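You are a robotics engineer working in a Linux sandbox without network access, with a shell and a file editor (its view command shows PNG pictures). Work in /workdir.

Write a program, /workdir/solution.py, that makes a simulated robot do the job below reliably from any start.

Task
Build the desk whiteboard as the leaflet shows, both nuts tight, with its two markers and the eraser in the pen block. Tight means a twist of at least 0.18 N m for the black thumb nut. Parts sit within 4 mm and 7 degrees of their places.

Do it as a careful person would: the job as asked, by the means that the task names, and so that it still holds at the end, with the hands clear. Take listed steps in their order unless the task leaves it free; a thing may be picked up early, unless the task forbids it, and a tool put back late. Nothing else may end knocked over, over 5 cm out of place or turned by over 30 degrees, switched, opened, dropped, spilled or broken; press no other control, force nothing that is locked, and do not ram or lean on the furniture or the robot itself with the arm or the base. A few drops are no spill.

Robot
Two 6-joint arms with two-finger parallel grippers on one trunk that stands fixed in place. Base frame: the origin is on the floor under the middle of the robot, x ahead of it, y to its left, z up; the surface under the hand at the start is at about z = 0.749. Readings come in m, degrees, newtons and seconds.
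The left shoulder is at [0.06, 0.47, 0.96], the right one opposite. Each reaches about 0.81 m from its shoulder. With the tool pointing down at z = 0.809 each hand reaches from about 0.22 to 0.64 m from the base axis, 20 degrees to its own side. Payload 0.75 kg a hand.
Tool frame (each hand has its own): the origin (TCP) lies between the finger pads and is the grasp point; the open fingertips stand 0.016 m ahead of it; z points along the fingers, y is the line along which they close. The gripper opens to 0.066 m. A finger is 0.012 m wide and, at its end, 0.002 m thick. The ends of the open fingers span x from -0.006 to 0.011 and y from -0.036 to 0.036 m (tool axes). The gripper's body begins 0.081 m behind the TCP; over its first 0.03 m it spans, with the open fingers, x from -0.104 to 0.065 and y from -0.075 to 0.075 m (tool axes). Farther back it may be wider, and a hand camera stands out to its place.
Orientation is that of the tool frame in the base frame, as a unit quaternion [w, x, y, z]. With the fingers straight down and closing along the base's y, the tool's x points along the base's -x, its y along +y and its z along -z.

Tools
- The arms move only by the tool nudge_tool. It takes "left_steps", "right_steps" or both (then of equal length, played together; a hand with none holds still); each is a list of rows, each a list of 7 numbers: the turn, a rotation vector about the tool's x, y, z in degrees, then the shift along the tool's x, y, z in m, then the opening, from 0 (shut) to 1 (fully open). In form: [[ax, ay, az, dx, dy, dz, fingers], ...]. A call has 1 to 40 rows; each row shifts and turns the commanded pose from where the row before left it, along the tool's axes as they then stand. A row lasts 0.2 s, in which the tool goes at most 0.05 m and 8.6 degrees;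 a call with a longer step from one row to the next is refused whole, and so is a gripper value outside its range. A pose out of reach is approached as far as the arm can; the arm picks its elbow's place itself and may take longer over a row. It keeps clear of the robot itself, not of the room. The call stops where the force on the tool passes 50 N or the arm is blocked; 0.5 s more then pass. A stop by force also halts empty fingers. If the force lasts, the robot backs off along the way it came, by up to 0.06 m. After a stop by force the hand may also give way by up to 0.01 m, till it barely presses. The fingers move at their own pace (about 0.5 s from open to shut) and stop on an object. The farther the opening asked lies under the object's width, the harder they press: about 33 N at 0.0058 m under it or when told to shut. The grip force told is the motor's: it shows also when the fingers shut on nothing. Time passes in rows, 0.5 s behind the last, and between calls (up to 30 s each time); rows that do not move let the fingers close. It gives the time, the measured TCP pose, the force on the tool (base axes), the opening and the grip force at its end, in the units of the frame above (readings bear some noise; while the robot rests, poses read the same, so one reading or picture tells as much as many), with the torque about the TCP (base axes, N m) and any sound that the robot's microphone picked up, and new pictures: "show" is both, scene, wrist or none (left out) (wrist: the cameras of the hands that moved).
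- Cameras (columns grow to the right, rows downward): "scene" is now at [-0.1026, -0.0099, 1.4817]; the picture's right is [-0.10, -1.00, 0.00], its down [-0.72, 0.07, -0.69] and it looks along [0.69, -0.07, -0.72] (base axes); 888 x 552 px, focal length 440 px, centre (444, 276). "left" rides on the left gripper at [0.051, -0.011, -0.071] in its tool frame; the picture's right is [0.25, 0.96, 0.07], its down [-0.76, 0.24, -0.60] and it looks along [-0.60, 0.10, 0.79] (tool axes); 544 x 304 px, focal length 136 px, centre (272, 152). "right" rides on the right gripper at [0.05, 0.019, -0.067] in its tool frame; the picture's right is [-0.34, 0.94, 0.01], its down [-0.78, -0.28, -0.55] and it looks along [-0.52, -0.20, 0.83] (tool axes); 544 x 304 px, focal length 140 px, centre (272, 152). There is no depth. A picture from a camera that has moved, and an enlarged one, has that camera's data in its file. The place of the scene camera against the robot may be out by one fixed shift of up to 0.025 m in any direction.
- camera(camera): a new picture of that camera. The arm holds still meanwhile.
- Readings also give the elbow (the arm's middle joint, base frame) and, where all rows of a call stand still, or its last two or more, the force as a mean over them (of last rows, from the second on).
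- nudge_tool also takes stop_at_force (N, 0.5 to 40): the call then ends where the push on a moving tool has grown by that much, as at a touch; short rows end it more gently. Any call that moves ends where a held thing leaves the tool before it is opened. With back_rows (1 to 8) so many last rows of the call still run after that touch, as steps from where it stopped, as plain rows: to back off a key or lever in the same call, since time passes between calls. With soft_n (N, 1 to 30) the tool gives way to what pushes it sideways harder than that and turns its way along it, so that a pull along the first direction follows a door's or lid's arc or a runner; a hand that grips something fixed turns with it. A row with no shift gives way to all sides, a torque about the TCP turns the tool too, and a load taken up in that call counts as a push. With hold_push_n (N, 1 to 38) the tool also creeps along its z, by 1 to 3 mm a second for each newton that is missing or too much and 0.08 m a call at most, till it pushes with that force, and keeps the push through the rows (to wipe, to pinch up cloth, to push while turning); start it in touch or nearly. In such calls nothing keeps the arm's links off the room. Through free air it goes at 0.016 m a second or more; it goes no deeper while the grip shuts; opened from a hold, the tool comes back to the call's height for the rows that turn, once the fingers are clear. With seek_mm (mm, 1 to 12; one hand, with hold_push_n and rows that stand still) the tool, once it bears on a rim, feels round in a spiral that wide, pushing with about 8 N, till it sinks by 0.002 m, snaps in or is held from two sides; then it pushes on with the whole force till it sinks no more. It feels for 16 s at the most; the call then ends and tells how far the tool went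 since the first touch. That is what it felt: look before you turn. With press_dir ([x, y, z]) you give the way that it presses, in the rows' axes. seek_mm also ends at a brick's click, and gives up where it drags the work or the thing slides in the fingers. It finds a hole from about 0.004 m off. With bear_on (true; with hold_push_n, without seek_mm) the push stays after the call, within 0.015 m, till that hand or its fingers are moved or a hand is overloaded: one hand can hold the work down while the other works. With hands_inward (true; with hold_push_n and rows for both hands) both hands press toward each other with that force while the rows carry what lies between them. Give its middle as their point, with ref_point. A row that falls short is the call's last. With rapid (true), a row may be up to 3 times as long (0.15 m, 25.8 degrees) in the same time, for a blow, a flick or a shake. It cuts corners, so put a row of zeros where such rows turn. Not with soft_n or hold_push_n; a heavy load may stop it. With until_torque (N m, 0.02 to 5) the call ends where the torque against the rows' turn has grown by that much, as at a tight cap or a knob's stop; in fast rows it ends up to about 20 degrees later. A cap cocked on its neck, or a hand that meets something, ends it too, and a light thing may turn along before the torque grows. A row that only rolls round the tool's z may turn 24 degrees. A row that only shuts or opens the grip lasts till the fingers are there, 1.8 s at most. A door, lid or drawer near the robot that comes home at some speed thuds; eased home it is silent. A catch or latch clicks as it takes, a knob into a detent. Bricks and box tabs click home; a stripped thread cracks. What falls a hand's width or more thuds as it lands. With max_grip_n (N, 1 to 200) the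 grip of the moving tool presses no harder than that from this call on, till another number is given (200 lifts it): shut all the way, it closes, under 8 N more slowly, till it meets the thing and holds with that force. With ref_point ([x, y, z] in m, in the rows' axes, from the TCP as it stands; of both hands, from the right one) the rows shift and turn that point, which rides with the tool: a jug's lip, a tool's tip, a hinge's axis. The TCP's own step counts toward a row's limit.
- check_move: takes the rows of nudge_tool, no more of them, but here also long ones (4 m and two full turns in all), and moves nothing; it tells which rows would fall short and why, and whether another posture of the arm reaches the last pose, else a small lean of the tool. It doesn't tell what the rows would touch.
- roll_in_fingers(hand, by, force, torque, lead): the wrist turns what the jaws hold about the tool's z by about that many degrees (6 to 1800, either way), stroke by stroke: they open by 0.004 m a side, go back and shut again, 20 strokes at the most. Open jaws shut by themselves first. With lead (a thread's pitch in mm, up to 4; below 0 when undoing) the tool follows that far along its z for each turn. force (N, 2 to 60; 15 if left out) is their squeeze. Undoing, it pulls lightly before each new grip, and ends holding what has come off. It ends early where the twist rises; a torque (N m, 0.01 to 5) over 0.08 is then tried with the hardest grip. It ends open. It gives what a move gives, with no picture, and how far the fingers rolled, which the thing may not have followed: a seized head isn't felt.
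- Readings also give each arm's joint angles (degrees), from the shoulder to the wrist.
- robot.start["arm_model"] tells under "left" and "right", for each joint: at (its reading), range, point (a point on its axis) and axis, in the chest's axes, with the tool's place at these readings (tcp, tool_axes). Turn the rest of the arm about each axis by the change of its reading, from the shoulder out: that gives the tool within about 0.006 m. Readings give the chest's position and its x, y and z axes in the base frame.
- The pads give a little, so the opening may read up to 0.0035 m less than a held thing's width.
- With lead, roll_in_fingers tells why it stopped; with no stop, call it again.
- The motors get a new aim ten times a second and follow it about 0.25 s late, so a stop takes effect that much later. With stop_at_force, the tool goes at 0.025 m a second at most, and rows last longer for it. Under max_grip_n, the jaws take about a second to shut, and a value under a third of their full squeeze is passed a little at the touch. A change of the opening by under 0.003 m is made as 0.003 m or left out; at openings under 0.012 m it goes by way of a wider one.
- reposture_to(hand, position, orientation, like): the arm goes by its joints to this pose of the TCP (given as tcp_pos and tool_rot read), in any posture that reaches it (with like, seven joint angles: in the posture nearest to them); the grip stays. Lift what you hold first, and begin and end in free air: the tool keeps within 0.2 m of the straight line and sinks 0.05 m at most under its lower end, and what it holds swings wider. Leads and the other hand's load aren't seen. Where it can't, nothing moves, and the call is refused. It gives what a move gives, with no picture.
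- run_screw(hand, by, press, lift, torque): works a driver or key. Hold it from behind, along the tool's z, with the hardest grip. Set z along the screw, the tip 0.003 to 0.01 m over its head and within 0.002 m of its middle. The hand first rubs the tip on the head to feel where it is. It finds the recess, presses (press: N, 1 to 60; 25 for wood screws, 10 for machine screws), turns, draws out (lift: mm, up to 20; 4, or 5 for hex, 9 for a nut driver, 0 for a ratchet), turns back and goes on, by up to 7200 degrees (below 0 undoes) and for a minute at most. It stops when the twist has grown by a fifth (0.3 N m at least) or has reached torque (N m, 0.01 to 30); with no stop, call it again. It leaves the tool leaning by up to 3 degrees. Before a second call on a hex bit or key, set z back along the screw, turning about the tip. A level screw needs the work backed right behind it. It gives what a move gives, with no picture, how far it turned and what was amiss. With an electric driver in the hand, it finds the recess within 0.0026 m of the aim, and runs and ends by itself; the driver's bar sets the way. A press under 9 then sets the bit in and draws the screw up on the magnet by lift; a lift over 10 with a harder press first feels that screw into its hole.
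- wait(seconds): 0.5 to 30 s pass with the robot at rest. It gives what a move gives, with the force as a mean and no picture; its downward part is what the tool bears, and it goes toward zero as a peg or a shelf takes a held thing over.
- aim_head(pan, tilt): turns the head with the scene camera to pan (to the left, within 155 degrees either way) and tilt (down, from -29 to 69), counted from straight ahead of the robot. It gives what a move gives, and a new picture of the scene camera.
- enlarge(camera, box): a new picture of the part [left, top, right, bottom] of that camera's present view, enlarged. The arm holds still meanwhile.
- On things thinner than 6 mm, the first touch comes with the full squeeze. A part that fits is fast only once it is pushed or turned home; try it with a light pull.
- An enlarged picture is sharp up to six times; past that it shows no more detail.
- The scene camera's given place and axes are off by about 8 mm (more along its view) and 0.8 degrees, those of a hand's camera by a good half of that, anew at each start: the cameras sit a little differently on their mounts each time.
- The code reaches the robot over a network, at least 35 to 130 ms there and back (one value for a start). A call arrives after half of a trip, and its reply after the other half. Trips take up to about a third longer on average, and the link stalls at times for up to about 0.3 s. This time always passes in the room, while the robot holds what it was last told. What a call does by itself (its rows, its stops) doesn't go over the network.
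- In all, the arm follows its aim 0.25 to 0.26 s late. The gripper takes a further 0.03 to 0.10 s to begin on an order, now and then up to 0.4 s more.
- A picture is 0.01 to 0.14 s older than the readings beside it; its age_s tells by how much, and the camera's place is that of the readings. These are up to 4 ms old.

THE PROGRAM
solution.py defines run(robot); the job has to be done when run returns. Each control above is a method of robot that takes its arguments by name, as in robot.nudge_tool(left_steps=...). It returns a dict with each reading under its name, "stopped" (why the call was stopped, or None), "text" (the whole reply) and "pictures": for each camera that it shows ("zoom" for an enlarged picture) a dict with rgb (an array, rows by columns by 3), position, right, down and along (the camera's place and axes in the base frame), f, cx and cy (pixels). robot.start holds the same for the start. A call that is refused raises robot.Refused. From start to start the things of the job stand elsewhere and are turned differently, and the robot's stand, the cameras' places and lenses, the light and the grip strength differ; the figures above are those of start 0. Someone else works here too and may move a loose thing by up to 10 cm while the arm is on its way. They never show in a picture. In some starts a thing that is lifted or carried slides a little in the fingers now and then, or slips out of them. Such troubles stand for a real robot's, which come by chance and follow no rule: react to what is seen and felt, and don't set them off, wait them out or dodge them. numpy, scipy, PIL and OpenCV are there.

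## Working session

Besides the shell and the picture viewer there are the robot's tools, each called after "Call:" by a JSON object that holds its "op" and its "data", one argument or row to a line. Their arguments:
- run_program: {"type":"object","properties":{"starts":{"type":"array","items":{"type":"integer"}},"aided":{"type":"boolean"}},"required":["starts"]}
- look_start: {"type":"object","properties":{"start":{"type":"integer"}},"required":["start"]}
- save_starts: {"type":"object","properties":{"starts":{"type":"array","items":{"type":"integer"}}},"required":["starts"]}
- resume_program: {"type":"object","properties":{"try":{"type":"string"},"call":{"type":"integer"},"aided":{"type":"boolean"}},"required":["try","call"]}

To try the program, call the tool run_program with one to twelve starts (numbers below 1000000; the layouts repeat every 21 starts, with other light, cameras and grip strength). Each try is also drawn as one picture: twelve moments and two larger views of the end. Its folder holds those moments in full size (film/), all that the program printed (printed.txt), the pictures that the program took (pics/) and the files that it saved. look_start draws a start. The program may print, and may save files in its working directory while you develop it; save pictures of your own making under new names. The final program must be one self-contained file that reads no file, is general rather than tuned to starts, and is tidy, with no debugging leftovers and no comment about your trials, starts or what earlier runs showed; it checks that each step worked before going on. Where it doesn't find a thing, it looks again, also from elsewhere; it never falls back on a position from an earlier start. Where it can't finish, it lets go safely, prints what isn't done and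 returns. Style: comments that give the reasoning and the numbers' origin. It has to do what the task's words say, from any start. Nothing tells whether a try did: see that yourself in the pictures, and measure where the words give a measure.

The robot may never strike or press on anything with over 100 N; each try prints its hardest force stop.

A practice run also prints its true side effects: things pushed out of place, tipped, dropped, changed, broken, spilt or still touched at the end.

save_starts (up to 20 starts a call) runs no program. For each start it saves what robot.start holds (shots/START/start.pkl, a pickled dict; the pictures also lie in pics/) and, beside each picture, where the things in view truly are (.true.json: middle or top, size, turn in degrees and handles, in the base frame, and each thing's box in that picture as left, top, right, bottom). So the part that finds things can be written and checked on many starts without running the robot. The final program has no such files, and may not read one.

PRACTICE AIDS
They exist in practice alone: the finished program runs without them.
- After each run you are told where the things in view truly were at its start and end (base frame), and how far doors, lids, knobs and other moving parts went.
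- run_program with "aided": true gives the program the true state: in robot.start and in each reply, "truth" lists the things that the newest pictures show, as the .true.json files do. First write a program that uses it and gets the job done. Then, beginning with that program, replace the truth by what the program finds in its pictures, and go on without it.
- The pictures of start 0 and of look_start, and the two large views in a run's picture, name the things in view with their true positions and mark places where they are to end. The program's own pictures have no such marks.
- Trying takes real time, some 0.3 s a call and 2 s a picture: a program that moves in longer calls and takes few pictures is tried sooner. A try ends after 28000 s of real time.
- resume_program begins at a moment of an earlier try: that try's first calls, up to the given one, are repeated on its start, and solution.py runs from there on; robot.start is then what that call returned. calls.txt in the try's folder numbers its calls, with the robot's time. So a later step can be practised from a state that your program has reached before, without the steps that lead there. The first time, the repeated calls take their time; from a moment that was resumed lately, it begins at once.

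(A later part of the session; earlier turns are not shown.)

```bash
cd /workdir && cat src/d_kinematics.py src/e_arm.py
```

```text
# ----------------------------------------------------------------------------
# The arms: waist, shoulder, elbow and a wrist whose three axes meet. Lengths
# and ranges are those of robot.start["arm_model"].
# ----------------------------------------------------------------------------
UPPER, FORE, WRIST, CRANK = 305.85, 300.0, 199.7, 11.227 * DEG
LOW = np.array([-175, -104, 2, -175, -105, -175]) * DEG
HIGH = np.array([175, 70, 178, 175, 126, 175]) * DEG
LEVER = np.array([700, 700, 500, 200, 260, 150.0])     # mm that the hand and its load move per radian


def about(axis, angles):
    c, s = np.cos(angles), np.sin(angles)
    R = np.zeros(c.shape + (3, 3))
    i, j = (axis + 1) % 3, (axis + 2) % 3
    R[..., axis, axis] = 1
    R[..., i, i] = R[..., j, j] = c
    R[..., j, i], R[..., i, j] = s, -s
    return R


def links(root, q):
    """Poses of upper arm, forearm, its rolling end, wrist and tool, for one or many postures."""
    waist = root[:3, :3] @ about(2, q[..., 0])
    upper = waist @ about(1, q[..., 1])
    fore = waist @ about(1, q[..., 1] + q[..., 2])
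    rolled = fore @ about(2, q[..., 3])
    bent = rolled @ about(1, q[..., 4])
    elbow = root[:3, 3] + upper @ (UPPER * ry(CRANK)[:, 2])
    wrist = elbow + FORE * fore[..., 2]
    return [poses(root[:3, 3], upper), poses(elbow, fore), poses(wrist, rolled), poses(wrist, bent),
            poses(wrist + WRIST * bent[..., 2], bent @ about(2, q[..., 5]))]


def forward(root, q):
    return links(root, q)[-1]


def joint_twists(root, q):
    """Column j: the tool's twist per radian of joint j."""
    upper, fore, rolled, bent, tool = links(root, q)
    axes = np.array([root[:3, 2], upper[:3, 1], fore[:3, 1], rolled[:3, 2], bent[:3, 1], tool[:3, 2]])
    points = np.array([T[:3, 3] for T in (upper, upper, fore, rolled, bent, tool)])
    return np.vstack([np.cross(axes, tool[:3, 3] - points).T, axes.T])


def backward(root, T, flip):
    """Joint angles for one or many tool poses, with the wrist bent one way (flip 1) or the other (-1)."""
    T = inverse(root) @ T
    w = T[..., :3, 3] - WRIST * T[..., :3, 2]
    cosine = np.clip(((w * w).sum(-1) - UPPER ** 2 - FORE ** 2) / (2 * UPPER * FORE), -1, 1)
    elbow = np.arccos(cosine)
    lean = np.arctan2(np.hypot(w[..., 0], w[..., 1]), w[..., 2])
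    lean -= np.arctan2(FORE * np.sin(elbow), UPPER + FORE * cosine)
    waist = np.arctan2(w[..., 1], w[..., 0])
    M = np.swapaxes(about(2, waist) @ about(1, lean + elbow), -1, -2) @ T[..., :3, :3]
    return np.stack([waist, lean - CRANK, elbow + CRANK, np.arctan2(flip * M[..., 1, 2], flip * M[..., 0, 2]),
                     flip * np.arccos(np.clip(M[..., 2, 2], -1, 1)),
                     np.arctan2(flip * M[..., 2, 1], -flip * M[..., 2, 0])], -1)


def reach(q):
    """How far the wrist is out from the waist's axis."""
    return UPPER * np.sin(q[..., 1] + CRANK) + FORE * np.sin(q[..., 1] + q[..., 2])


def slack(q):
    """Degrees to spare before a joint's end, a straight elbow or a wrist over the waist."""
    spare = np.minimum(q - LOW, HIGH - q).min(-1) / DEG
    return np.minimum(spare, np.minimum((q[..., 2] - CRANK) / DEG - 10, (reach(q) - 90) / 5))


def ease(q):
    """The same, for postures to work in: there the wrist may not be straight either."""
    return np.minimum(slack(q), np.abs(q[..., 4]) / DEG - 8)


# ----------------------------------------------------------------------------
# Room. Everything is a set of boxes (middles, axes, half sizes).
# ----------------------------------------------------------------------------
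def spans(*rows):
    """Boxes (middle, half sizes) from rows of x0, x1, y0, y1, z0, z1."""
    low, high = np.array(rows, float)[:, ::2], np.array(rows, float)[:, 1::2]
    return np.hstack([(low + high) / 2, np.abs(high - low) / 2])


def grown(hulls, by):
    return hulls + np.array([0, 0, 0, by, by, by])


# The gripper, measured from pictures and checked against the figures of the task.
PALM = spans((-21, 21, -77, 77, -100, -73), (-37, 31, -30, 30, -140, -84), (-115, -37, -25, 25, -140, -94),
             (38, 68, -32, 32, -94, -62), (18, 42, -22, 22, -105, -78))
FINGER = ((-6, 10, 0, 4.5, 8, 16), (-10, 12, 0.5, 10, -4, 8), (-16, 16, 2, 18.5, -22, -4),
          (-20, 19, 4, 24, -36, -22), (-27, 27, 5, 27, -75, -36))
PAD = np.array([2.5, 0, 12])       # the fingers taper: they pinch with this patch at their tips
ARM_HULLS = [spans((-35, 80, -40, 40, -20, 330)), spans((-35, 35, -40, 40, -30, 200)),
             spans((-32, 32, -60, 60, -100, 25)), spans((-32, 32, -32, 32, 0, 65))]
FINGERS = {side: spans(*[(x0, x1, side * y0, side * y1, z0, z1) for x0, x1, y0, y1, z0, z1 in FINGER])
           for side in SIDES}


def fingers(gap):
    return np.vstack([FINGERS[side] + [0, side * gap / 2, 0, 0, 0, 0] for side in SIDES])


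def placed(T, hulls):
    R = np.broadcast_to(T[..., None, :3, :3], T.shape[:-2] + (len(hulls), 3, 3))
    return T[..., None, :3, 3] + hulls[:, :3] @ np.swapaxes(T[..., :3, :3], -1, -2), R, hulls[:, 3:]


def joined(sets):
    return tuple(np.concatenate([s[k] for s in sets], axis) for k, axis in enumerate((-2, -3, -2)))


def boxes_of(bodies):
    return joined([placed(b.T, b.shape.hulls) for b in bodies])


def hand_boxes(tool, gap, more=0.0):
    # The far parts of the hand and arm are known less well than the fingertips, so they count as bigger.
    half = np.asarray(gap)[..., None] / 2 * tool[..., :3, 1]
    return joined([placed(shifted(tool, side * half), grown(FINGERS[side], more)) for side in SIDES]
                  + [placed(tool, grown(PALM, 2 + more))])


def arm_boxes(root, q, gap, load=None, more=0.0):
    *frames, tool = links(root, q)
    sets = [placed(T, grown(hulls, 8 + more)) for T, hulls in zip(frames[1:], ARM_HULLS[1:])]
    sets.append(hand_boxes(tool, gap, more))
    if load:
        sets.append(placed(tool @ load.local, load.shape.hulls))
    return joined(sets)


def box_gaps(a, b):
    """Distances of pairs of boxes along the axis that parts them best (below 0: they overlap)."""
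    (ca, Ra, ha), (cb, Rb, hb) = a, b
    R = np.swapaxes(Ra, 1, 2) @ Rb
    t = np.einsum("nji,nj->ni", Ra, cb - ca)
    A = np.abs(R)
    gap = np.full(len(t), -np.inf)
    for faces in (np.abs(t) - ha - np.einsum("nik,nk->ni", A, hb),
                  np.abs(np.einsum("nik,ni->nk", R, t)) - hb - np.einsum("nik,ni->nk", A, ha)):
        gap = np.maximum(gap, np.linalg.norm(np.maximum(faces, 0), axis=1) + np.minimum(faces.max(1), 0))
    i, j = [1, 2, 0], [2, 0, 1]
    edges = (np.abs(t[:, j, None] * R[:, i] - t[:, i, None] * R[:, j]) - ha[:, i, None] * A[:, j]
             - ha[:, j, None] * A[:, i] - hb[:, None, i] * A[:, :, j] - hb[:, None, j] * A[:, :, i])
    sine = np.sqrt(np.maximum(1 - R * R, 1e-9))
    return np.maximum(gap, np.where(sine > 0.02, edges / sine, -np.inf).max((1, 2)))


def clearance(moving, fixed, enough=30.0):
    """For each of the n sets of moving boxes, its distance from the fixed ones, up to enough."""
    middles, axes, halves = moving
    middles, axes = middles.reshape(-1, len(halves), 3), axes.reshape(-1, len(halves), 3, 3)
    radius = np.linalg.norm(halves, axis=1)
    result = np.full(len(middles), float(enough))
    turn = fixed[1].transpose(1, 0, 2).reshape(3, -1).astype(np.float32)
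    origin = np.einsum("mji,mj->mi", fixed[1], fixed[0]).astype(np.float32)
    for first in range(0, len(middles), 100):
        chunk = middles[first:first + 100].astype(np.float32)
        out = np.abs((chunk @ turn).reshape(chunk.shape[:2] + (-1, 3)) - origin) - fixed[2].astype(np.float32)
        np.maximum(out, 0, out=out)
        n, k, m = np.nonzero(np.einsum("nkmi,nkmi->nkm", out, out) < ((radius + enough) ** 2)[:, None])
        n += first
        if len(n):
            np.minimum.at(result, n, box_gaps((middles[n, k], axes[n, k], halves[k]), [part[m] for part in fixed]))
    return result


def own_room(q, load=None):
    """Distance of the gripper's body and its load from the arm's own forearm and upper arm."""
    upper, fore, rolled, _, tool = links(np.eye(4), q)
    room = 30.0
    for frame, hulls in ((upper, ARM_HULLS[0]), (fore, ARM_HULLS[1]), (rolled, grown(ARM_HULLS[2], -12))):
        T = inverse(frame) @ tool
        sets = [placed(T, PALM[[0, 2, 3]])] + ([placed(T @ load.local, grown(load.shape.hulls, 8))] if load else [])
        room = np.minimum(room, clearance(joined(sets), placed(np.eye(4), hulls)))
    return room


def surroundings(scale):
    """Keep-out boxes in the foot's frame: desk, leaning leaflet, desk things behind and left, cabinet."""
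    return spans((-600, 900, -900, 1200, -200, -BOARD * scale), (135, 500, -150, 360, -10, 25),
                 (150, 500, -150, 360, 0, 70), (175, 500, -150, 360, 0, 140), (215, 500, -150, 360, 0, 280),
                 (260, 600, -900, 1200, 0, 170), (-300, 600, 440, 1200, -10, 30), (-250, 600, -1200, -510, -10, 130),
                 (470, 600, -1200, 1200, 0, 900))


# The robot's own deck, the turrets of the arms and the mast of the head (base frame).
TRUNK = spans((-300, 182, -650, 650, 740, 838), (-40, 150, 385, 555, 830, 990), (-40, 150, -555, -385, 830, 990),
              (-300, 0, -120, 120, 830, 1600))


def route(start, goal, free, exits, tries=250):
    """Joint-space corners from start to goal, or None.

    free(a, b) tells whether a straight leg is clear; exits(q) suggests first steps away from an end."""
    if free(start, goal):
        return [start, goal]
    trees = [([start], [0]), ([goal], [0])]

    def nearest(tree, q):
        return int(np.argmin((((np.array(tree[0]) - q) * LEVER) ** 2).sum(1)))

    def branch(tree, k):
        return [tree[0][k]] + (branch(tree, tree[1][k]) if k else [])

    first = [exits(start), exits(goal)]
    for n in range(tries):
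        this, other = trees[n % 2], trees[1 - n % 2]
        # The clutter is on the desk, so aim mostly at postures with the shoulder drawn back and up.
        aim = start + RANDOM.uniform(-0.1, 1.1) * (goal - start)
        aim += RANDOM.normal(size=6) * np.array([15, 10, 15, 25, 20, 25]) * DEG * (0.5 + n / 100)
        aim[1] -= RANDOM.uniform(0, 45) * DEG
        k = nearest(this, np.clip(aim, LOW + 0.1, HIGH - 0.1))
        step = np.clip(aim, LOW + 0.1, HIGH - 0.1) - this[0][k]
        q = this[0][k] + step * min(1, RANDOM.uniform(60, 400) / norm(step * LEVER))
        if n // 2 < len(first[n % 2]):
            q = first[n % 2][n // 2]
            k = nearest(this, q)
        if ease(q) < 3 or not free(this[0][k], q):
            continue
        this[0].append(q)
        this[1].append(k)
        j = nearest(other, q)
        if free(q, other[0][j]):
            path = branch(this, len(this[0]) - 1)[::-1] + branch(other, j)
            path = path[::-1] if n % 2 else path
            short = [0]
            while short[-1] < len(path) - 1:
                short.append(next(k for k in range(len(path) - 1, short[-1], -1)
                                  if k == short[-1] + 1 or free(path[short[-1]], path[k])))
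            return [path[k] for k in short]
    return None


OPEN = 66.0
# A joint sags under the arm's weight, and its friction, which grows with that load, holds it behind
# its command. Degrees per N m, degrees, degrees per N m: fitted to commands against readings, they
# tell where the hand comes to rest to about a millimetre.
SAG = np.array([0, 0.14, 0.108, 0.48, 0.33, 4]) * DEG
STICK = np.array([0.12, 0.06, 0.33, 0.13, 0.18, 0.19]) * DEG
RUB = np.array([0, 0.091, 0.02, 0.1, 0, 0]) * DEG


def burden(q):
    """The torque of the arm's weight on each joint (N m), from a lumped mass on each long link and the hand."""
    _, fore, rolled, _, tool = links(np.eye(4), q)
    J, torque = joint_twists(np.eye(4), q), np.zeros(6)
    for kg, point, joints in ((0.8, 0.7 * fore[:3, 3], 2), (0.75, 0.35 * fore[:3, 3] + 0.65 * rolled[:3, 3], 3),
                              (0.9, apply(tool, (-8, 0, -105)), 6)):
        x, y, _ = point - tool[:3, 3]
        torque[:joints] -= 9.81e-3 * kg * (J[2] + J[3] * y - J[4] * x)[:joints]
    return torque


class Setback(Exception):
    """A step did not work; the caller may try it another way."""


class Arm:
    """One arm: its command, its readings and where its hand truly is."""

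    def __init__(self, robot, name):
        self.robot, self.name = robot, name
        self.side = 1 if name == "left" else -1
        self.nominal = pose((60, 470 * self.side, 960))
        self.base = self.root = self.nominal      # calibrated shoulder; the same, trimmed for the place at hand
        self.zero = np.zeros(6)                   # true joint angles less the read ones
        self.aim = self.from_readings(robot.start["arm_model"][name]["at"])
        self.wish, self.drive, self.bias = self.aim, np.zeros(6), np.zeros(6)
        self.opening, self.load, self.lost_track = OPEN, None, True
        self.hand, self.doubt = Body(name + " hand"), spread(10, 4)
        self.note(robot.start)
        data = robot.start["pictures"][name]
        self.mount = inverse(forward(self.nominal, self.aim)) @ camera_pose(data)
        self.camera = Camera(name, data, self.mount, self.hand)

    @property
    def q(self):
        return self.read + self.zero

    @property
    def planned(self):
        return self.wish + self.zero

    @property
    def flip(self):
        return 1 if self.planned[4] > 0 else -1

    def from_readings(self, angles):
        return np.array(angles)[[0, 1, 3, 4, 5, 6]] * np.array([-self.side, 1, 1, -self.side, 1, -self.side]) * DEG

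    def to_readings(self, q):
        angles = q / DEG * np.array([-self.side, 1, 1, -self.side, 1, -self.side])
        return np.insert(angles, 2, 0).tolist()

    def note(self, reply):
        # Joints read to 0.1 degrees (1 mm at the hand), the tool's place to 0.1 mm: use both.
        q = self.from_readings(reply[self.name + "_joint angles"])
        w, x, y, z = reply[self.name + "_tool_rot"]
        told = pose(1000 * np.array(reply[self.name + "_tcp_pos"]), Rotation.from_quat([x, y, z, w]).as_matrix())
        J, weight = joint_twists(self.nominal, q), 1 / np.r_[[0.1] * 3, [0.06 * DEG] * 3] ** 2
        miss = twist_between(forward(self.nominal, q), told)
        self.read = q + np.linalg.solve((J.T * weight) @ J + np.eye(6) / (0.04 * DEG) ** 2, J.T @ (weight * miss))
        self.gap = 1000 * reply[self.name + "_finger_gap"]
        self.force = np.array(reply[self.name + "_ft_force"])
        self.torque = np.array(reply[self.name + "_ft_torque"])
        self.place_hand()

    def place_hand(self):
        self.hand.T = forward(self.root, self.q)

    def trim(self):
        """Take over a hand pose that pictures have corrected, for the moves close by."""
        self.root = self.hand.T @ inverse(forward(self.root, self.q)) @ self.root
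        self.doubt = spread(0.6, 0.15)

    def play(self):
        """Covariance of the hand from the waist: its zero error fades as the elbow straightens from 35 degrees."""
        fade = np.clip((40 - self.q[2] / DEG) / 20, 0, 1)
        swing = joint_twists(self.root, self.q)[:, 0] * (0.05 * DEG + 0.7 * fade * abs(self.zero[0]))
        return np.outer(swing, swing)

    def posture(self, T):
        return backward(self.root, T, self.flip)

    def send(self, aims, **options):
        """One row of nudge_tool for each aim, or more where a step is too long for one."""
        steps, last = [], self.aim
        for aim in aims:
            step = twist_between(forward(self.nominal, last), forward(self.nominal, aim))
            n = 1 + int(max(norm(step[:3]) / 49, norm(step[3:]) / (8.4 * DEG)))
            steps += [last + (aim - last) * (k + 1) / n for k in range(n)]
            last = aim
        for first in range(0, len(steps), 40):
            path = forward(self.nominal, np.array([self.aim] + steps[first:first + 40]))
            rows = [np.r_[rotation_vector(S[:3, :3]) / DEG, S[:3, 3] / 1000, self.opening / OPEN].tolist()
                    for S in inverse(path[:-1]) @ path[1:]]
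            reply = self.robot.nudge_tool(**{self.name + "_steps": rows}, **options)
            self.aim = steps[first:first + 40][-1]
            self.note(reply)
            if reply["stopped"]:
                # The command now stands somewhere near the hand; only a move to a given pose makes it known again.
                self.aim = self.wish = self.read
                self.lost_track = True
                raise Setback(f"the {self.name} arm was stopped: {reply['stopped']}")

    def aim_for(self, q):
        """The command that brings the joints to q next, against friction and sag."""
        wish = q - self.zero
        self.drive = np.clip(self.drive + (wish - self.wish) / (0.1 * DEG), -1, 1)
        self.wish = wish
        load = burden(wish)
        return wish + (STICK + RUB * np.abs(load)) * self.drive - SAG * load - self.bias

    def follow(self, postures, learn=0.0, **options):
        """Go through these postures, one a row. In free air, learn a share of what is missed at the end."""
        self.send([self.aim_for(q) for q in postures], **options)
        self.learn(learn)

    def learn(self, share):
        self.bias = self.bias + share * np.clip(self.read - self.wish, -1.5 * DEG, 1.5 * DEG)

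    def leg(self, a, b, pace):
        """Postures along a straight leg in joint space; pace 1 is a row's limit."""
        t = np.linspace(0, 1, 41)
        T = forward(self.root, a + t[:, None] * (b - a))
        step = twist_between(T[:-1], T[1:])
        rows = np.maximum(np.linalg.norm(step[:, :3], axis=1) / 47, np.linalg.norm(step[:, 3:], axis=1) / (8 * DEG))
        rows = np.r_[0, np.cumsum(np.maximum(rows, np.abs(b - a).max() / 40 / (14 * DEG)))]
        return [a + s * (b - a) for s in np.interp(eased(rows[-1] / pace) * rows[-1], rows, t)]

    def line(self, goal, step=8.0, start=None):
        """Postures along a straight line of the tool, at about so many mm a row."""
        start = forward(self.root, self.planned) if start is None else start
        way = twist_between(start, goal)
        postures = [self.posture(twisted(start, s * way)) for s in eased((norm(way[:3]) + 200 * norm(way[3:])) / step)]
        if np.abs(np.diff([self.posture(start)] + postures, axis=0)).max() > 25 * DEG:
            raise Setback(f"the {self.name} arm can't follow a straight line here")
        return postures

    def arrive(self, goal, onward, good, tries=5):
        """Come to rest at a pose, as if on the way onward from there, till good() holds.

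        A short correction only makes the joints stick and jump. So each of them is drawn back a
        little and brought in the same way again, which repeats to about 0.6 mm."""
        q = self.posture(goal)
        run = q - self.posture(shifted(goal, -onward))
        run = np.copysign(np.maximum(np.abs(run), 0.22 * DEG), run)
        for n in range(tries):
            self.follow([q - k * run for k in (0.7, 1, 1, 0.55, 0.2, 0)], 0.35)
            self.robot.say("    arrive", tw(goal, self.hand.T), "bias", self.bias / DEG)  #DEV
            if good():
                return True
        return False

    def reposture(self, q):
        aim = self.aim_for(q)
        T = forward(self.nominal, aim)
        x, y, z, w = Rotation.from_matrix(T[:3, :3]).as_quat().tolist()
        self.note(self.robot.reposture_to(hand=self.name, position=(T[:3, 3] / 1000).tolist(),
                                          orientation=[w, x, y, z], like=self.to_readings(aim)))
        self.aim, self.lost_track = aim, False

    def travel(self, corners, pace):
        # Rows leave the posture to the arm, which may choose another one where the wrist passes
        # straight (the two rolls then share an axis). That stretch is made by the joints.
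        rows = []
        for a, b in zip(corners, corners[1:]):
            if a[4] * b[4] < 0:
                before, after = (a + np.clip((k * np.sign(a[4]) * 12 * DEG - a[4]) / (b[4] - a[4]), 0, 1) * (b - a)
                                 for k in SIDES)
                self.follow(rows + self.leg(a, before, pace))
                self.reposture(after)
                rows, a = [], after
            rows += self.leg(a, b, pace)
        self.follow(rows, 0.3)

    def grip(self, opening, **options):
        self.opening = float(np.clip(opening, 0, OPEN))
        self.send([self.aim] * 2, **options)


def eased(rows):
    """Shares of a way for about that many rows at full speed, with a soft start and end."""
    n = int(math.ceil(rows + 1.2))
    speed = np.minimum(1, np.minimum(np.arange(n) + 1, n - np.arange(n)) / 2.5)
    return np.cumsum(speed) / speed.sum()
```

```bash
cd /workdir && cat src/f_cell.py exp/devrun.py exp/dev.py exp/e13.py x.sh
```

```text
# ----------------------------------------------------------------------------
# The cell: arms, cameras and parts in one model. All that rests on the desk,
# and the scene camera too, is placed against the framing board (its frame is
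# that of the foot at its place); the calibration says where that is for the arms.
# ----------------------------------------------------------------------------
class Calibration:
    """Board pose, scale and each arm's errors, from where the cameras saw themselves against the board."""

    # Per arm: the joints' zeros, the camera on its bracket and the shoulder's place.
    ARM = np.r_[np.array([1.2, 0.5, 0.4, 3, 1.5, 3]) * DEG, [4] * 3, [0.4 * DEG] * 3, [1.5] * 3]
    # Board place, yaw and scale come first; the task gives the desk's height to 1 cm.
    DOUBT = np.r_[300, 300, 10, 0.5, 0.05, ARM, ARM]
    UNMODELLED = spread(0.45, 0.13)

    def __init__(self, cell):
        self.cell, self.sights = cell, []
        self.told_eye = cell.eye.T
        self.begin = np.r_[cell.board.T[:2, 3], 749 + BOARD, heading(cell.board.T), 0.97, np.zeros(30)]
        self.x = self.begin.copy()
        self.solve()

    def of_arm(self, x, arm):
        part = x[5:20] if arm.side > 0 else x[20:]
        return part[:6], twisted(arm.mount, part[6:12]), shifted(arm.nominal, part[12:])

    def misses(self, x, sights):
        def in_room(T):
            return pose(x[:3], rz(x[3])) @ poses(T[..., :3, 3] * x[4], T[..., :3, :3])

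        out = np.zeros((len(sights) + 1, 6))
        out[-1] = twist_between(in_room(self.unscaled(self.cell.eye.T)), self.told_eye)
        for arm in self.cell.arms:
            own = [k for k, sight in enumerate(sights) if sight[0] is arm]
            if own:
                zero, mount, base = self.of_arm(x, arm)
                seen = in_room(np.array([sights[k][2] for k in own])) @ inverse(mount)
                out[own] = twist_between(seen, forward(base, np.array([sights[k][1] for k in own]) + zero))
        return out

    def slopes(self, sights):
        here = self.misses(self.x, sights)
        steps = 1e-4 * self.DOUBT
        return here, np.stack([self.misses(self.x + step, sights) - here for step in np.diag(steps)], -1) / steps

    def unscaled(self, T):
        local = inverse(self.cell.board.T) @ T
        return pose(local[:3, 3] / self.cell.scale, local[:3, :3])

    def sight(self, arm, cov):
        return arm, arm.read, self.unscaled(arm.camera.T), np.linalg.inv(cov + self.UNMODELLED)

    def solve(self):
        # The scene camera's told place: 8 mm and 0.8 degrees off, and shifted by up to 25 mm.
        weights = np.array([s[3] for s in self.sights] + [np.linalg.inv(spread(15, 0.8))])
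        for n in range(7):
            miss, J = self.slopes(self.sights)
            # A picture that was matched wrongly must not count: weigh down what stays far off.
            size = np.einsum("ni,nij,nj->n", miss, weights, miss)
            W = weights / (1 + size / (20 * 10 ** max(0, 4 - n)))[:, None, None]
            self.cov = np.linalg.inv(np.einsum("nia,nib->ab", J, W @ J) + np.diag(self.DOUBT ** -2.0))
            self.x -= self.cov @ (np.einsum("nia,nij,nj->a", J, W, miss) + (self.x - self.begin) / self.DOUBT ** 2)
        self.cell.board.T = pose(self.x[:3], rz(self.x[3]))
        self.cell.rescale(self.x[4])
        for arm in self.cell.arms:
            arm.zero, arm.camera.local, arm.base = self.of_arm(self.x.copy(), arm)
            arm.root = arm.base
            arm.place_hand()

    def doubt(self, arm):
        """Covariance of that hand's pose against the board."""
        J = self.slopes([self.sight(arm, 0)])[1][0]
        return J @ self.cov @ J.T + self.UNMODELLED


def put_back(places):
    for body, local in places.items():
        body.local = local


def block_of(hulls):
    shape = Shape()
    shape.boxes = np.column_stack([hulls, np.zeros(len(hulls))])
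    return shape.done()


class Cell:
    LINK_SHAPES = [block_of(hulls) for hulls in ARM_HULLS]

    def __init__(self, robot):
        self.robot, self.scale = robot, 0.97
        self.arms = [Arm(robot, "left"), Arm(robot, "right")]
        self.board = Part("framing board", board_shape, self.scale)
        self.foot = Part("foot", foot_shape, self.scale, self.board)
        data = robot.start["pictures"]["scene"]
        self.eye = Camera("scene", data, camera_pose(data), self.board)
        self.parts, self.calibration = [], None

    def other(self, arm):
        return self.arms[arm is self.arms[0]]

    def things(self):
        return [self.foot, self.board] + [p for p in self.parts if p.found]

    def resting(self):
        return [b for b in self.things() if self.board in b.chain()]

    def rescale(self, scale):
        for body in self.parts + [self.eye]:
            if self.board in body.chain():
                body.local = pose(body.local[:3, 3] * scale / self.scale, body.local[:3, :3])
        for body in self.parts + [self.foot, self.board]:
            body.shape = made(body.recipe, scale)
        self.scale = scale

    def spot(self, x, y, z):
        return apply(self.board.T, self.scale * np.array([x, y, z], float))

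    # Seeing.

    def occluders(self):
        robot = []
        for arm in self.arms:
            *frames, tool = links(arm.root, arm.q)
            robot += [Body("link", shape, T, margin=4) for shape, T in zip(self.LINK_SHAPES, frames)]
            robot.append(Body("hand", block_of(np.vstack([fingers(arm.gap), PALM])), None, arm.hand, 0.5))
        return self.things() + robot

    def snap(self, camera, points=None, most=6.0, border=12):
        """A picture, enlarged at most so many times, that just takes in these points."""
        lens = camera.lens
        if points is not None:
            uv = np.clip(lens.project(np.reshape(points, (-1, 3)))[0], 0, lens.size)
            zoom = min(most, (lens.size / (np.ptp(uv, axis=0) + 2 * border)).min())
            if zoom > 1.15:
                half = lens.size / zoom / 2
                middle = np.clip((uv.min(0) + uv.max(0)) / 2, half, lens.size - half)
                reply = self.robot.enlarge(camera=camera.name, box=np.r_[middle - half, middle + half].tolist())
                return Picture(reply["pictures"]["zoom"], camera)
        return Picture(self.robot.camera(camera=camera.name)["pictures"][camera.name], camera)

    def read_arms(self):
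        """Read both arms anew; tells how far a hand has moved since its last reading."""
        before, reply = [arm.hand.T for arm in self.arms], self.robot.wait(seconds=0.5)
        for arm in self.arms:
            arm.note(reply)
        return max(norm((T - arm.hand.T)[:3, 3]) for T, arm in zip(before, self.arms))

    def still_pictures(self, views):
        # A joint that sticks may give way by millimetres seconds later; the pictures then don't belong together.
        for _ in range(3):
            pictures = [self.snap(*view) for view in views]
            if self.read_arms() < 0.5:
                break
            self.robot.say("    crept")  #DEV
        return pictures

    def sight(self, arm, wide=None):
        """Find the hand against the things on the desk, and let the calibration learn from it."""
        doubt = 2 * self.calibration.doubt(arm) + spread(1, 0.3)
        pictures, things, others = [wide or self.snap(arm.camera)], self.resting(), self.occluders()
        fit = Fit(pictures, things, others, {arm.hand: doubt}, tries=60 if doubt[0, 0] > 30 else 12, spacing=6)
        if fit.support()[1] > 60:
            points = np.vstack([p.points for p in fit.probes])
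            nearest = np.argsort(np.linalg.norm(points - arm.camera.T[:3, 3], axis=1))[:len(points) // 2]
            pictures.append(self.snap(arm.camera, np.median(points[nearest], axis=0), 1.8))
            fit = Fit(pictures, things, others, {arm.hand: spread(2, 0.5)}, tries=4, spacing=7)
            good = fit.support()[0] > 0.52
            self.robot.fitlog("sight", fit, pictures, str(twist_between(forward(arm.root, arm.q), arm.hand.T) * [1, 1, 1, 57, 57, 57]))  #DEV
            if good:
                self.calibration.sights.append(self.calibration.sight(arm, 4 * fit.cov))
                self.calibration.solve()
                return pictures
        arm.place_hand()
        return None

    def survey(self, priors, views, mishap=None):
        """Measure the bodies in priors in new pictures, and the hands that see or hold them as well.

        mishap ({body: covariance}) is a rare, bigger move; it is believed where it fits clearly better."""
        pictures, others = self.still_pictures(views), self.occluders()
        involved = {node for body in [*priors, *(p.camera for p in pictures)] for node in body.chain()}
        arms = [arm for arm in self.arms if arm.hand in involved]
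        seen = [*priors, *(b for b in self.resting() if not b.sways and b not in priors)]
        priors = {**priors, **{arm.hand: arm.doubt + arm.play() for arm in arms}}
        before = {node: node.local for node in priors}
        fit = Fit(pictures, seen, others, priors, tries=10, spacing=7)
        if mishap:
            usual = {node: node.local for node in priors}
            put_back(before)
            rare = Fit(pictures, seen, others, {**priors, **mishap}, tries=24, spacing=7)
            body = list(mishap)[0]; self.robot.say("    usual %.2f %d rare %.2f %d" % (*fit.support(body), *rare.support(body)), "merit %.1f %.1f" % (fit.merit(), rare.merit()), tw(usual[body], body.local))  #DEV
            if rare.merit() > fit.merit() + 5:
                fit = rare
            else:
                put_back(usual)
        self.robot.fitlog("survey " + self.robot.tag, Fit(pictures, self.things(), others, {}, tries=1), pictures, " ".join("%s %.2f %d" % (b.name, *fit.support(b)) for b in priors if b.shape) + "".join(" trim" + str(tw(forward(a.base, a.q), a.hand.T)) for a in arms))  #DEV
        for arm in arms:
            arm.trim()
        return fit

    # Moving.

    def obstacles(self, arm=None, without=()):
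        """All that stands in an arm's way; with arm None, the other arm is left out."""
        sets = [boxes_of([b for b in self.resting() if b not in without]),
                placed(self.board.T, surroundings(self.scale)), placed(np.eye(4), TRUNK)]
        if arm:
            other = self.other(arm)
            sets.append(arm_boxes(other.root, other.q, other.gap, other.load if other.load not in without else None, 4))
        return joined(sets)

    def go(self, arm, goal, margin=28.0, pace=0.85):
        """Free travel to a posture. Close to its ends the way may be as narrow as they are."""
        arm.root = arm.base
        arm.place_hand()
        if arm.lost_track:
            arm.reposture(arm.q)
        start, fixed = arm.planned, self.obstacles(arm)
        gap = arm.gap if arm.load else max(arm.gap, arm.opening)

        def room(q):
            return clearance(arm_boxes(arm.root, q, gap, arm.load), fixed, margin + 1)

        ends = np.array([start, goal])
        narrow = np.minimum(room(ends) - 1.5, 0.4 * margin)
        least = min(0, slack(ends).min() - 1)

        def free(a, b):
            q = a + np.linspace(0, 1, int(np.abs(b - a) @ LEVER / 22) + 2)[:, None] * (b - a)
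            away = np.linalg.norm((q[:, None] - ends) * LEVER, axis=2)
            need = np.minimum(margin, (narrow + 0.15 * away).min(1))
            return (slack(q).min() >= least and (room(q[::4]) >= need[::4]).all() and (room(q) >= need).all()
                    and own_room(q, arm.load).min() > 0)

        def exits(q):
            T = forward(arm.root, q)
            return [backward(arm.root, up(back(T, a), b), np.sign(q[4])) for a, b in ((50, 0), (0, 70), (50, 90), (30, 200))]

        while not (corners := route(start, goal, free, exits)):
            margin, narrow = 0.65 * margin, np.minimum(narrow, 0.26 * margin)
            if margin < 10:
                raise Setback(f"the {arm.name} arm has no free way")
        arm.bias = arm.bias * math.exp(-norm((goal - start) * LEVER) / 400)
        arm.travel(corners, pace * (0.7 if arm.load else 1))
        if self.calibration:
            arm.doubt = 3 * self.calibration.doubt(arm) + spread(0.5, 0.1)

    def park(self, arm):
        # Out to its side, where it hides nothing from the scene camera and leaves the desk to the other arm.
        q = np.array([12 * arm.side, -20, 100, 0, 75, 0]) * DEG
        if arm.flip < 0:
            q[3:5] = math.copysign(150 * DEG, arm.planned[3]), -q[4]
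        q[5] = np.clip(arm.planned[5], -2.5, 2.5)
        if norm((q - arm.planned) * LEVER) > 60:
            self.go(arm, q)

    def viewpoints(self, arm, targets, distances, margin, count=400):
        """Random postures from which the hand's camera looks down on one of the targets."""
        target = np.reshape(targets, (-1, 3))[RANDOM.integers(np.size(targets) // 3, size=count)]
        R = (about(2, RANDOM.uniform(-math.pi, math.pi, count)) @ about(1, RANDOM.uniform(95, 180, count) * DEG)
             @ about(2, RANDOM.uniform(-math.pi, math.pi, count)))
        # The fingers fill the bottom of the picture, so the target is put a little over its middle.
        sight = R @ arm.mount[:3, :3] @ unit(np.array([0, -0.3, 1]))
        T = poses(target - RANDOM.uniform(*distances, (count, 1)) * sight - R @ arm.mount[:3, 3], R)
        q = np.vstack([backward(arm.base, T[sight[:, 2] < -0.6], flip) for flip in SIDES])
        q = q[ease(q) > 5]
        q = q[own_room(q) > 5]
        return q[clearance(arm_boxes(arm.base, q, OPEN, arm.load), self.obstacles(arm), margin + 1) > margin]

    def tour(self, arm, each_view):
        """Look at the board from postures that differ widely, till the arm's errors are known."""
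        targets = [self.spot(x, arm.side * y, 0) for x in (-110, -50, 10) for y in (-20, 80, 180, 260)]
        been, good = [], 0
        for _ in range(18):
            margin = 35 + 45 / (1 + good) ** 2
            q = self.viewpoints(arm, targets, (170, 280), margin, 900)
            way = np.abs(q - arm.planned).max(1) + 0.5 * (q[:, 4] * arm.flip < 0)
            news = np.linalg.norm((q[:, None] - np.array(been)) * [2, 2, 1.5, 0.8, 1, 0.6], axis=2).min(1) if been else 0
            been.append(q[np.argmax(np.minimum(news, 2.2) - 0.5 * way)])
            self.go(arm, been[-1], margin - 5)
            pictures = self.sight(arm)
            if pictures:
                good += 1
                each_view(pictures)
            if good == 10:
                return self.park(arm)
        raise Setback(f"the {arm.name} hand's camera does not make out the board")

import pickle,time,os,json,sys,traceback,glob
np.set_printoptions(precision=2,suppress=True,linewidth=200)
def draw(fit,pic,k=1,gamma=0.7):
    im=np.clip(255*(pic.rgb[...,::-1]/255.)**gamma,0,255).astype(np.uint8);im=cv2.resize(im,None,fx=k,fy=k,interpolation=cv2.INTER_CUBIC)
    for p in (fit.probes if fit else []):
        if p.picture is pic:
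            for uv,a in zip(p.uv,p.agreement()):
                cv2.circle(im,tuple(int(x) for x in np.rint(((uv+.5)*k-.5)*8)),8,(0,255,0) if a>.5 else (0,200,255) if a>.2 else (0,0,255),-1,cv2.LINE_AA,3)
    return im
def tw(A,B): return twist_between(A,B)*[1,1,1,1/DEG,1/DEG,1/DEG]
class Logged:
    def __init__(s,robot):
        s._r=robot;s.start=robot.start;s.Refused=robot.Refused;s.log=[];s.tag='';s.extra={};s.out=open('out.txt','w');s.t=0;s.truth=[];s.t0=time.time();s.base=0;s.cell=None
        os.makedirs('fit',exist_ok=True)
    def say(s,*a):
        print('[%d t%.0f w%.0f c%.0f]'%(s.base+len(s.log),s.t,time.time()-s.t0,time.process_time()),*a,file=s.out);s.out.flush()
    def fitlog(s,tag,fit,pics,text=''):
        if fit: s.say('  fit',tag,'sup %.2f %d'%fit.support(),text)
        ims=[draw(fit,p) for p in pics];ims=[cv2.resize(i,(700,int(700*i.shape[0]/i.shape[1])),interpolation=cv2.INTER_AREA if i.shape[1]>700 else cv2.INTER_CUBIC) for i in ims]
        G=np.zeros((436*((len(ims)+1)//2),1400 if len(ims)>1 else 700,3),np.uint8)
        for k,i in enumerate(ims): G[k//2*436:k//2*436+min(436,i.shape[0]),k%2*700:k%2*700+700]=i[:436]
        cv2.imwrite('fit/%04d_%s.jpg'%(s.base+len(s.log),tag.replace(' ','_')),G,[cv2.IMWRITE_JPEG_QUALITY,85])
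    def __getattr__(s,name):
        f=getattr(s._r,name)
        def call(**k):
            t0=time.time();r=f(**k);s.t=r.get('t',s.t);s.last=r
            s.log.append(dict(n=s.base+len(s.log)+1,name=name,tag=s.tag,args=k,extra=dict(s.extra),r={a:b for a,b in r.items() if a!='pictures'},dt=time.time()-t0,pics={c:{a:b for a,b in p.items() if a!='rgb'} for c,p in r.get('pictures',{}).items()}))
            if r.get('truth'): s.truth=r['truth']
            odd=[l for l in r['text'].split('\n') if l and not l.startswith(('t:','left_','right_','chest','head pan','left joints','right joints','taken')) and 'of its own' not in l]
            if odd: s.say('  !!',name,odd)
            return r
        return call
    def save(s): pickle.dump(({a:({c:{x:y for x,y in p.items() if x!='rgb'} for c,p in b.items()} if a=='pictures' else b) for a,b in s.start.items()},s.log),open('log.pkl','wb'))
    def checkpoint(s,cell,tag):
        class P(pickle.Pickler):
            def persistent_id(_,o):
                if o is s: return 'robot'
                n=getattr(o,'__name__',None) if callable(o) else None
                if isinstance(n,str) and globals().get(n) is o and getattr(o,'__module__',None)==Body.__module__: return n
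        P(open('state_%s_%d.pkl'%(tag.replace(' ','_'),s.base+len(s.log)),'wb')).dump(cell);s.save()
    def restore(s,path):
        class U(pickle.Unpickler):
            def persistent_load(_,n): return s if n=='robot' else globals()[n]
        s.base=int(path.split('_')[-1][:-4]);return U(open(path,'rb')).load()
KIND={'grooved post':'post','cross rail':'rail','cork strip':'cork','white panel':'panel','top bar':'bar','yellow sign':'sign','pen block':'block','slim blue marker':'marker','slim red marker':'marker','green eraser':'eraser','black thumb nut':'nut'}
def true_pose(t):
    return pose([t['centre'][0]*1e3,t['centre'][1]*1e3,t['foot_top_z'][0]*1e3],rz((t['yaw']+(-90 if 'post' in t['name'] else 90))*DEG))
def cheat(cell,T):
    f=[t for t in T if 'foot' in t['name']][0];sc=[t for t in T if 'framing' in t['name']][0]['size'][0]/.76
    E=cell.eye.T;cell.rescale(sc);cell.board.T=true_pose(f);cell.eye.T=E
    for t in T:
        if t['name'] in KIND and t['tilt']<2:
            k=KIND[t['name']];p=Part(t['name'].replace('slim ','') if k=='marker' else k,globals()[k+'_shape'],sc,cell.board);p.T=true_pose(t);p.found=True;cell.parts.append(p)
def aided_start(R):
    c=Cell(R);cheat(c,R.start['truth'])
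    for a in c.arms: c.park(a)
    F=c.foot.T;r=R.aim_head(pan=math.degrees(math.atan2(F[1,3],F[0,3]+100)),tilt=45);c.eye.T=camera_pose(r['pictures']['scene'])
    c.parts=[];cheat(c,R.start['truth']+[t for t in r['truth'] if not any(t['name']==u['name'] and norm(np.subtract(t['centre'],u['centre']))<.01 for u in R.start['truth'])])
    B=c.things();p=c.snap(c.eye,c.spot(-60,0,30),1.7)
    Fit([p],B,B,{c.eye:spread(15,1.2)},tries=24)
    P=[c.snap(c.eye,c.spot(-60,y,30),3) for y in (200,-200)];f=Fit(P,B,B,{c.eye:spread(3,.3)})
    for b in B[2:]: Fit(P,[b],B,{b:spread([1,1,.05],[.1,.1,.6])},tries=4)
    f=Fit(P,B,B,{c.eye:spread(3,.3)});R.fitlog('scene',f,P)
    c.calibration=Calibration(c);R.say('foot vs truth',tw(F,c.foot.T),c.scale)
    for a in c.arms: c.tour(a,lambda p:None);R.say('foot vs truth',tw(F,c.foot.T),c.scale,'zero',a.zero/DEG,'sd',np.sqrt(np.diag(c.calibration.doubt(a)))*[1,1,1,57,57,57])
    R.checkpoint(c,'cal');return c
def run(robot):
    R=Logged(robot)
    try: main(R)
    except Exception as e: R.say('CRASH',repr(e),' < '.join('%s:%d'%(f.name,f.lineno) for f in traceback.extract_tb(e.__traceback__)[::-1]))
    R.save()
def report(R,b,name):
    p=b.done[name];T=[t for t in R.truth if KIND.get(t['name'])==p.name.split()[-1]]
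    if T:
        t=min(T,key=lambda t:norm(np.array(t['centre'])*1e3-p.middle));F=[t for t in R.truth if 'foot' in t['name']]
        F=true_pose(F[0]) if F else b.cell.foot.T
        R.say('  TRUE',name,apply(inverse(F),np.array(t['centre'])*1e3)/b.cell.scale,'z',(np.array(t['foot_top_z'])*1e3-F[2,3])/b.cell.scale,'tilt',t['tilt'],'mine',apply(inverse(b.cell.foot.T),p.middle)/b.cell.scale)
def upgrade(c):
    if c.board.parent is c.foot:
        T=c.foot.T;c.board.parent=None;c.board.local=T;c.foot.parent=c.board;c.foot.local=np.eye(4);c.eye.attach(c.board)
        for p in c.parts+[c.foot,c.board]:
            p.sways=p.built and p.name in('post','rail','cork','panel','bar','sign')
            if p.parent is c.foot and not p.built: p.attach(c.board)
        for a in c.arms: a.doubt=3*c.calibration.doubt(a)+spread(.5,.1)
import sys,glob,json,pickle,time,os
sys.path.insert(0,'/workdir/src');sys.path.insert(0,'/workdir/exp')
from plot import panel,grid
for _f in sorted(glob.glob('/workdir/src/[a-i]_*.py')): exec(compile(open(_f).read(),_f,'exec'))
np.set_printoptions(precision=2,suppress=True,linewidth=200)
def load(d):
    s,L=pickle.load(open(d+'/log.pkl','rb'))
    F=[f for f in sorted(glob.glob(d+'/pics/*.png')) if '/000_' not in f]
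    for l in L:
        for c in sorted(l['pics']):
            l['pics'][c]['file']=F.pop(0); assert c in l['pics'][c]['file']
    return s,L
def pdata(l):
    p=dict(list(l['pics'].values())[0]);p['rgb']=cv2.imread(p['file'])[...,::-1];return p
def camT(p):
    u,_,v=np.linalg.svd(np.array([p['right'],p['down'],p['along']]).T);return pose(np.array(p['position'])*1000,u@v)
def truth(s,L):
    T=[]
    for r in [s]+[l['r'] for l in L]:
        for t in r.get('truth',[]):
            if 'size' in t and not any(t['name']==u['name'] and t['centre']==u['centre'] for u in T): T.append(t)
    return T
def draw(fit,pic,k=1,gamma=0.7):
    im=np.clip(255*(pic.rgb[...,::-1]/255.)**gamma,0,255).astype(np.uint8);im=cv2.resize(im,None,fx=k,fy=k,interpolation=cv2.INTER_CUBIC)
    for p in fit.probes:
        if p.picture is pic:
            for uv,a in zip(p.uv,p.agreement()):
                cv2.circle(im,tuple(int(x) for x in np.rint(((uv+.5)*k-.5)*8)),8,(0,255,0) if a>.5 else (0,200,255) if a>.2 else (0,0,255),-1,cv2.LINE_AA,3)
    return im
def rect(pic,T,x0,x1,y0,y1,z,k=6,step=10):
    # view of plane z (frame T): x up, y left
    Y,X=np.meshgrid(np.arange(y1,y0,-1/k),np.arange(x1,x0,-1/k))
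    uv,_=pic.project(apply(T,np.stack([X,Y,X*0+z],-1)))
    im=cv2.remap(pic.rgb[...,::-1],uv.astype('f4'),None,cv2.INTER_CUBIC);im=np.clip(255*(np.clip(im,0,255)/255.)**0.6,0,255).astype(np.uint8)
    for x in range(int(x0//step*step),int(x1)+1,step):
        cv2.putText(im,str(x),(0,int((x1-x)*k)),0,.33,(255,255,0))
        for y in range(int(y0//step*step),int(y1)+1,step): cv2.circle(im,(int((y1-y)*k),int((x1-x)*k)),1,(0,0,255),-1)
    for y in range(int(y0//step*step),int(y1)+1,step): cv2.putText(im,str(y),(int((y1-y)*k)-8,10),0,.33,(255,255,0))
    return im
RUNS={int(d.split('start')[1]):d for d in glob.glob('/workdir/runs/00[89]_*')}
def scene_run(n):
    s,L=load(RUNS[n]);T=truth(s,L);f=[t for t in T if 'foot' in t['name']][0];sc=[t for t in T if 'framing' in t['name']][0]['size'][0]/.76
    F=pose([f['centre'][0]*1000,f['centre'][1]*1000,f['foot_top_z'][0]*1000],rz((f['yaw']+90)*DEG))
    P=[l for l in L if l['pics']];cam=Body('scene',None,camT(pdata(P[0])))
    return sc,F,T,cam,[Picture(pdata(l),cam) for l in P]
exec(open('/workdir/exp/devrun.py').read())
def main(R):
    c=aided_start(R);R.tag='tiles'
    for y in (200,-200): c.snap(c.eye,c.spot(-40,y,30),3)
    R.tag='mosaic';m=c.eye.lens.project(c.spot(-40,0,30))[0];m=np.clip(np.rint(m),(296,138),(888-296,552-138))
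    for i in range(-2,2):
        for j in range(3): x,y=m[0]+148*i,m[1]+92*j-138;R.enlarge(camera='scene',box=[x,y,x+148,y+92])
cat src/[a-i]_*.py exp/devrun.py exp/$1.py > solution.py
python3 -c "import ast;ast.parse(open('solution.py').read())"
```

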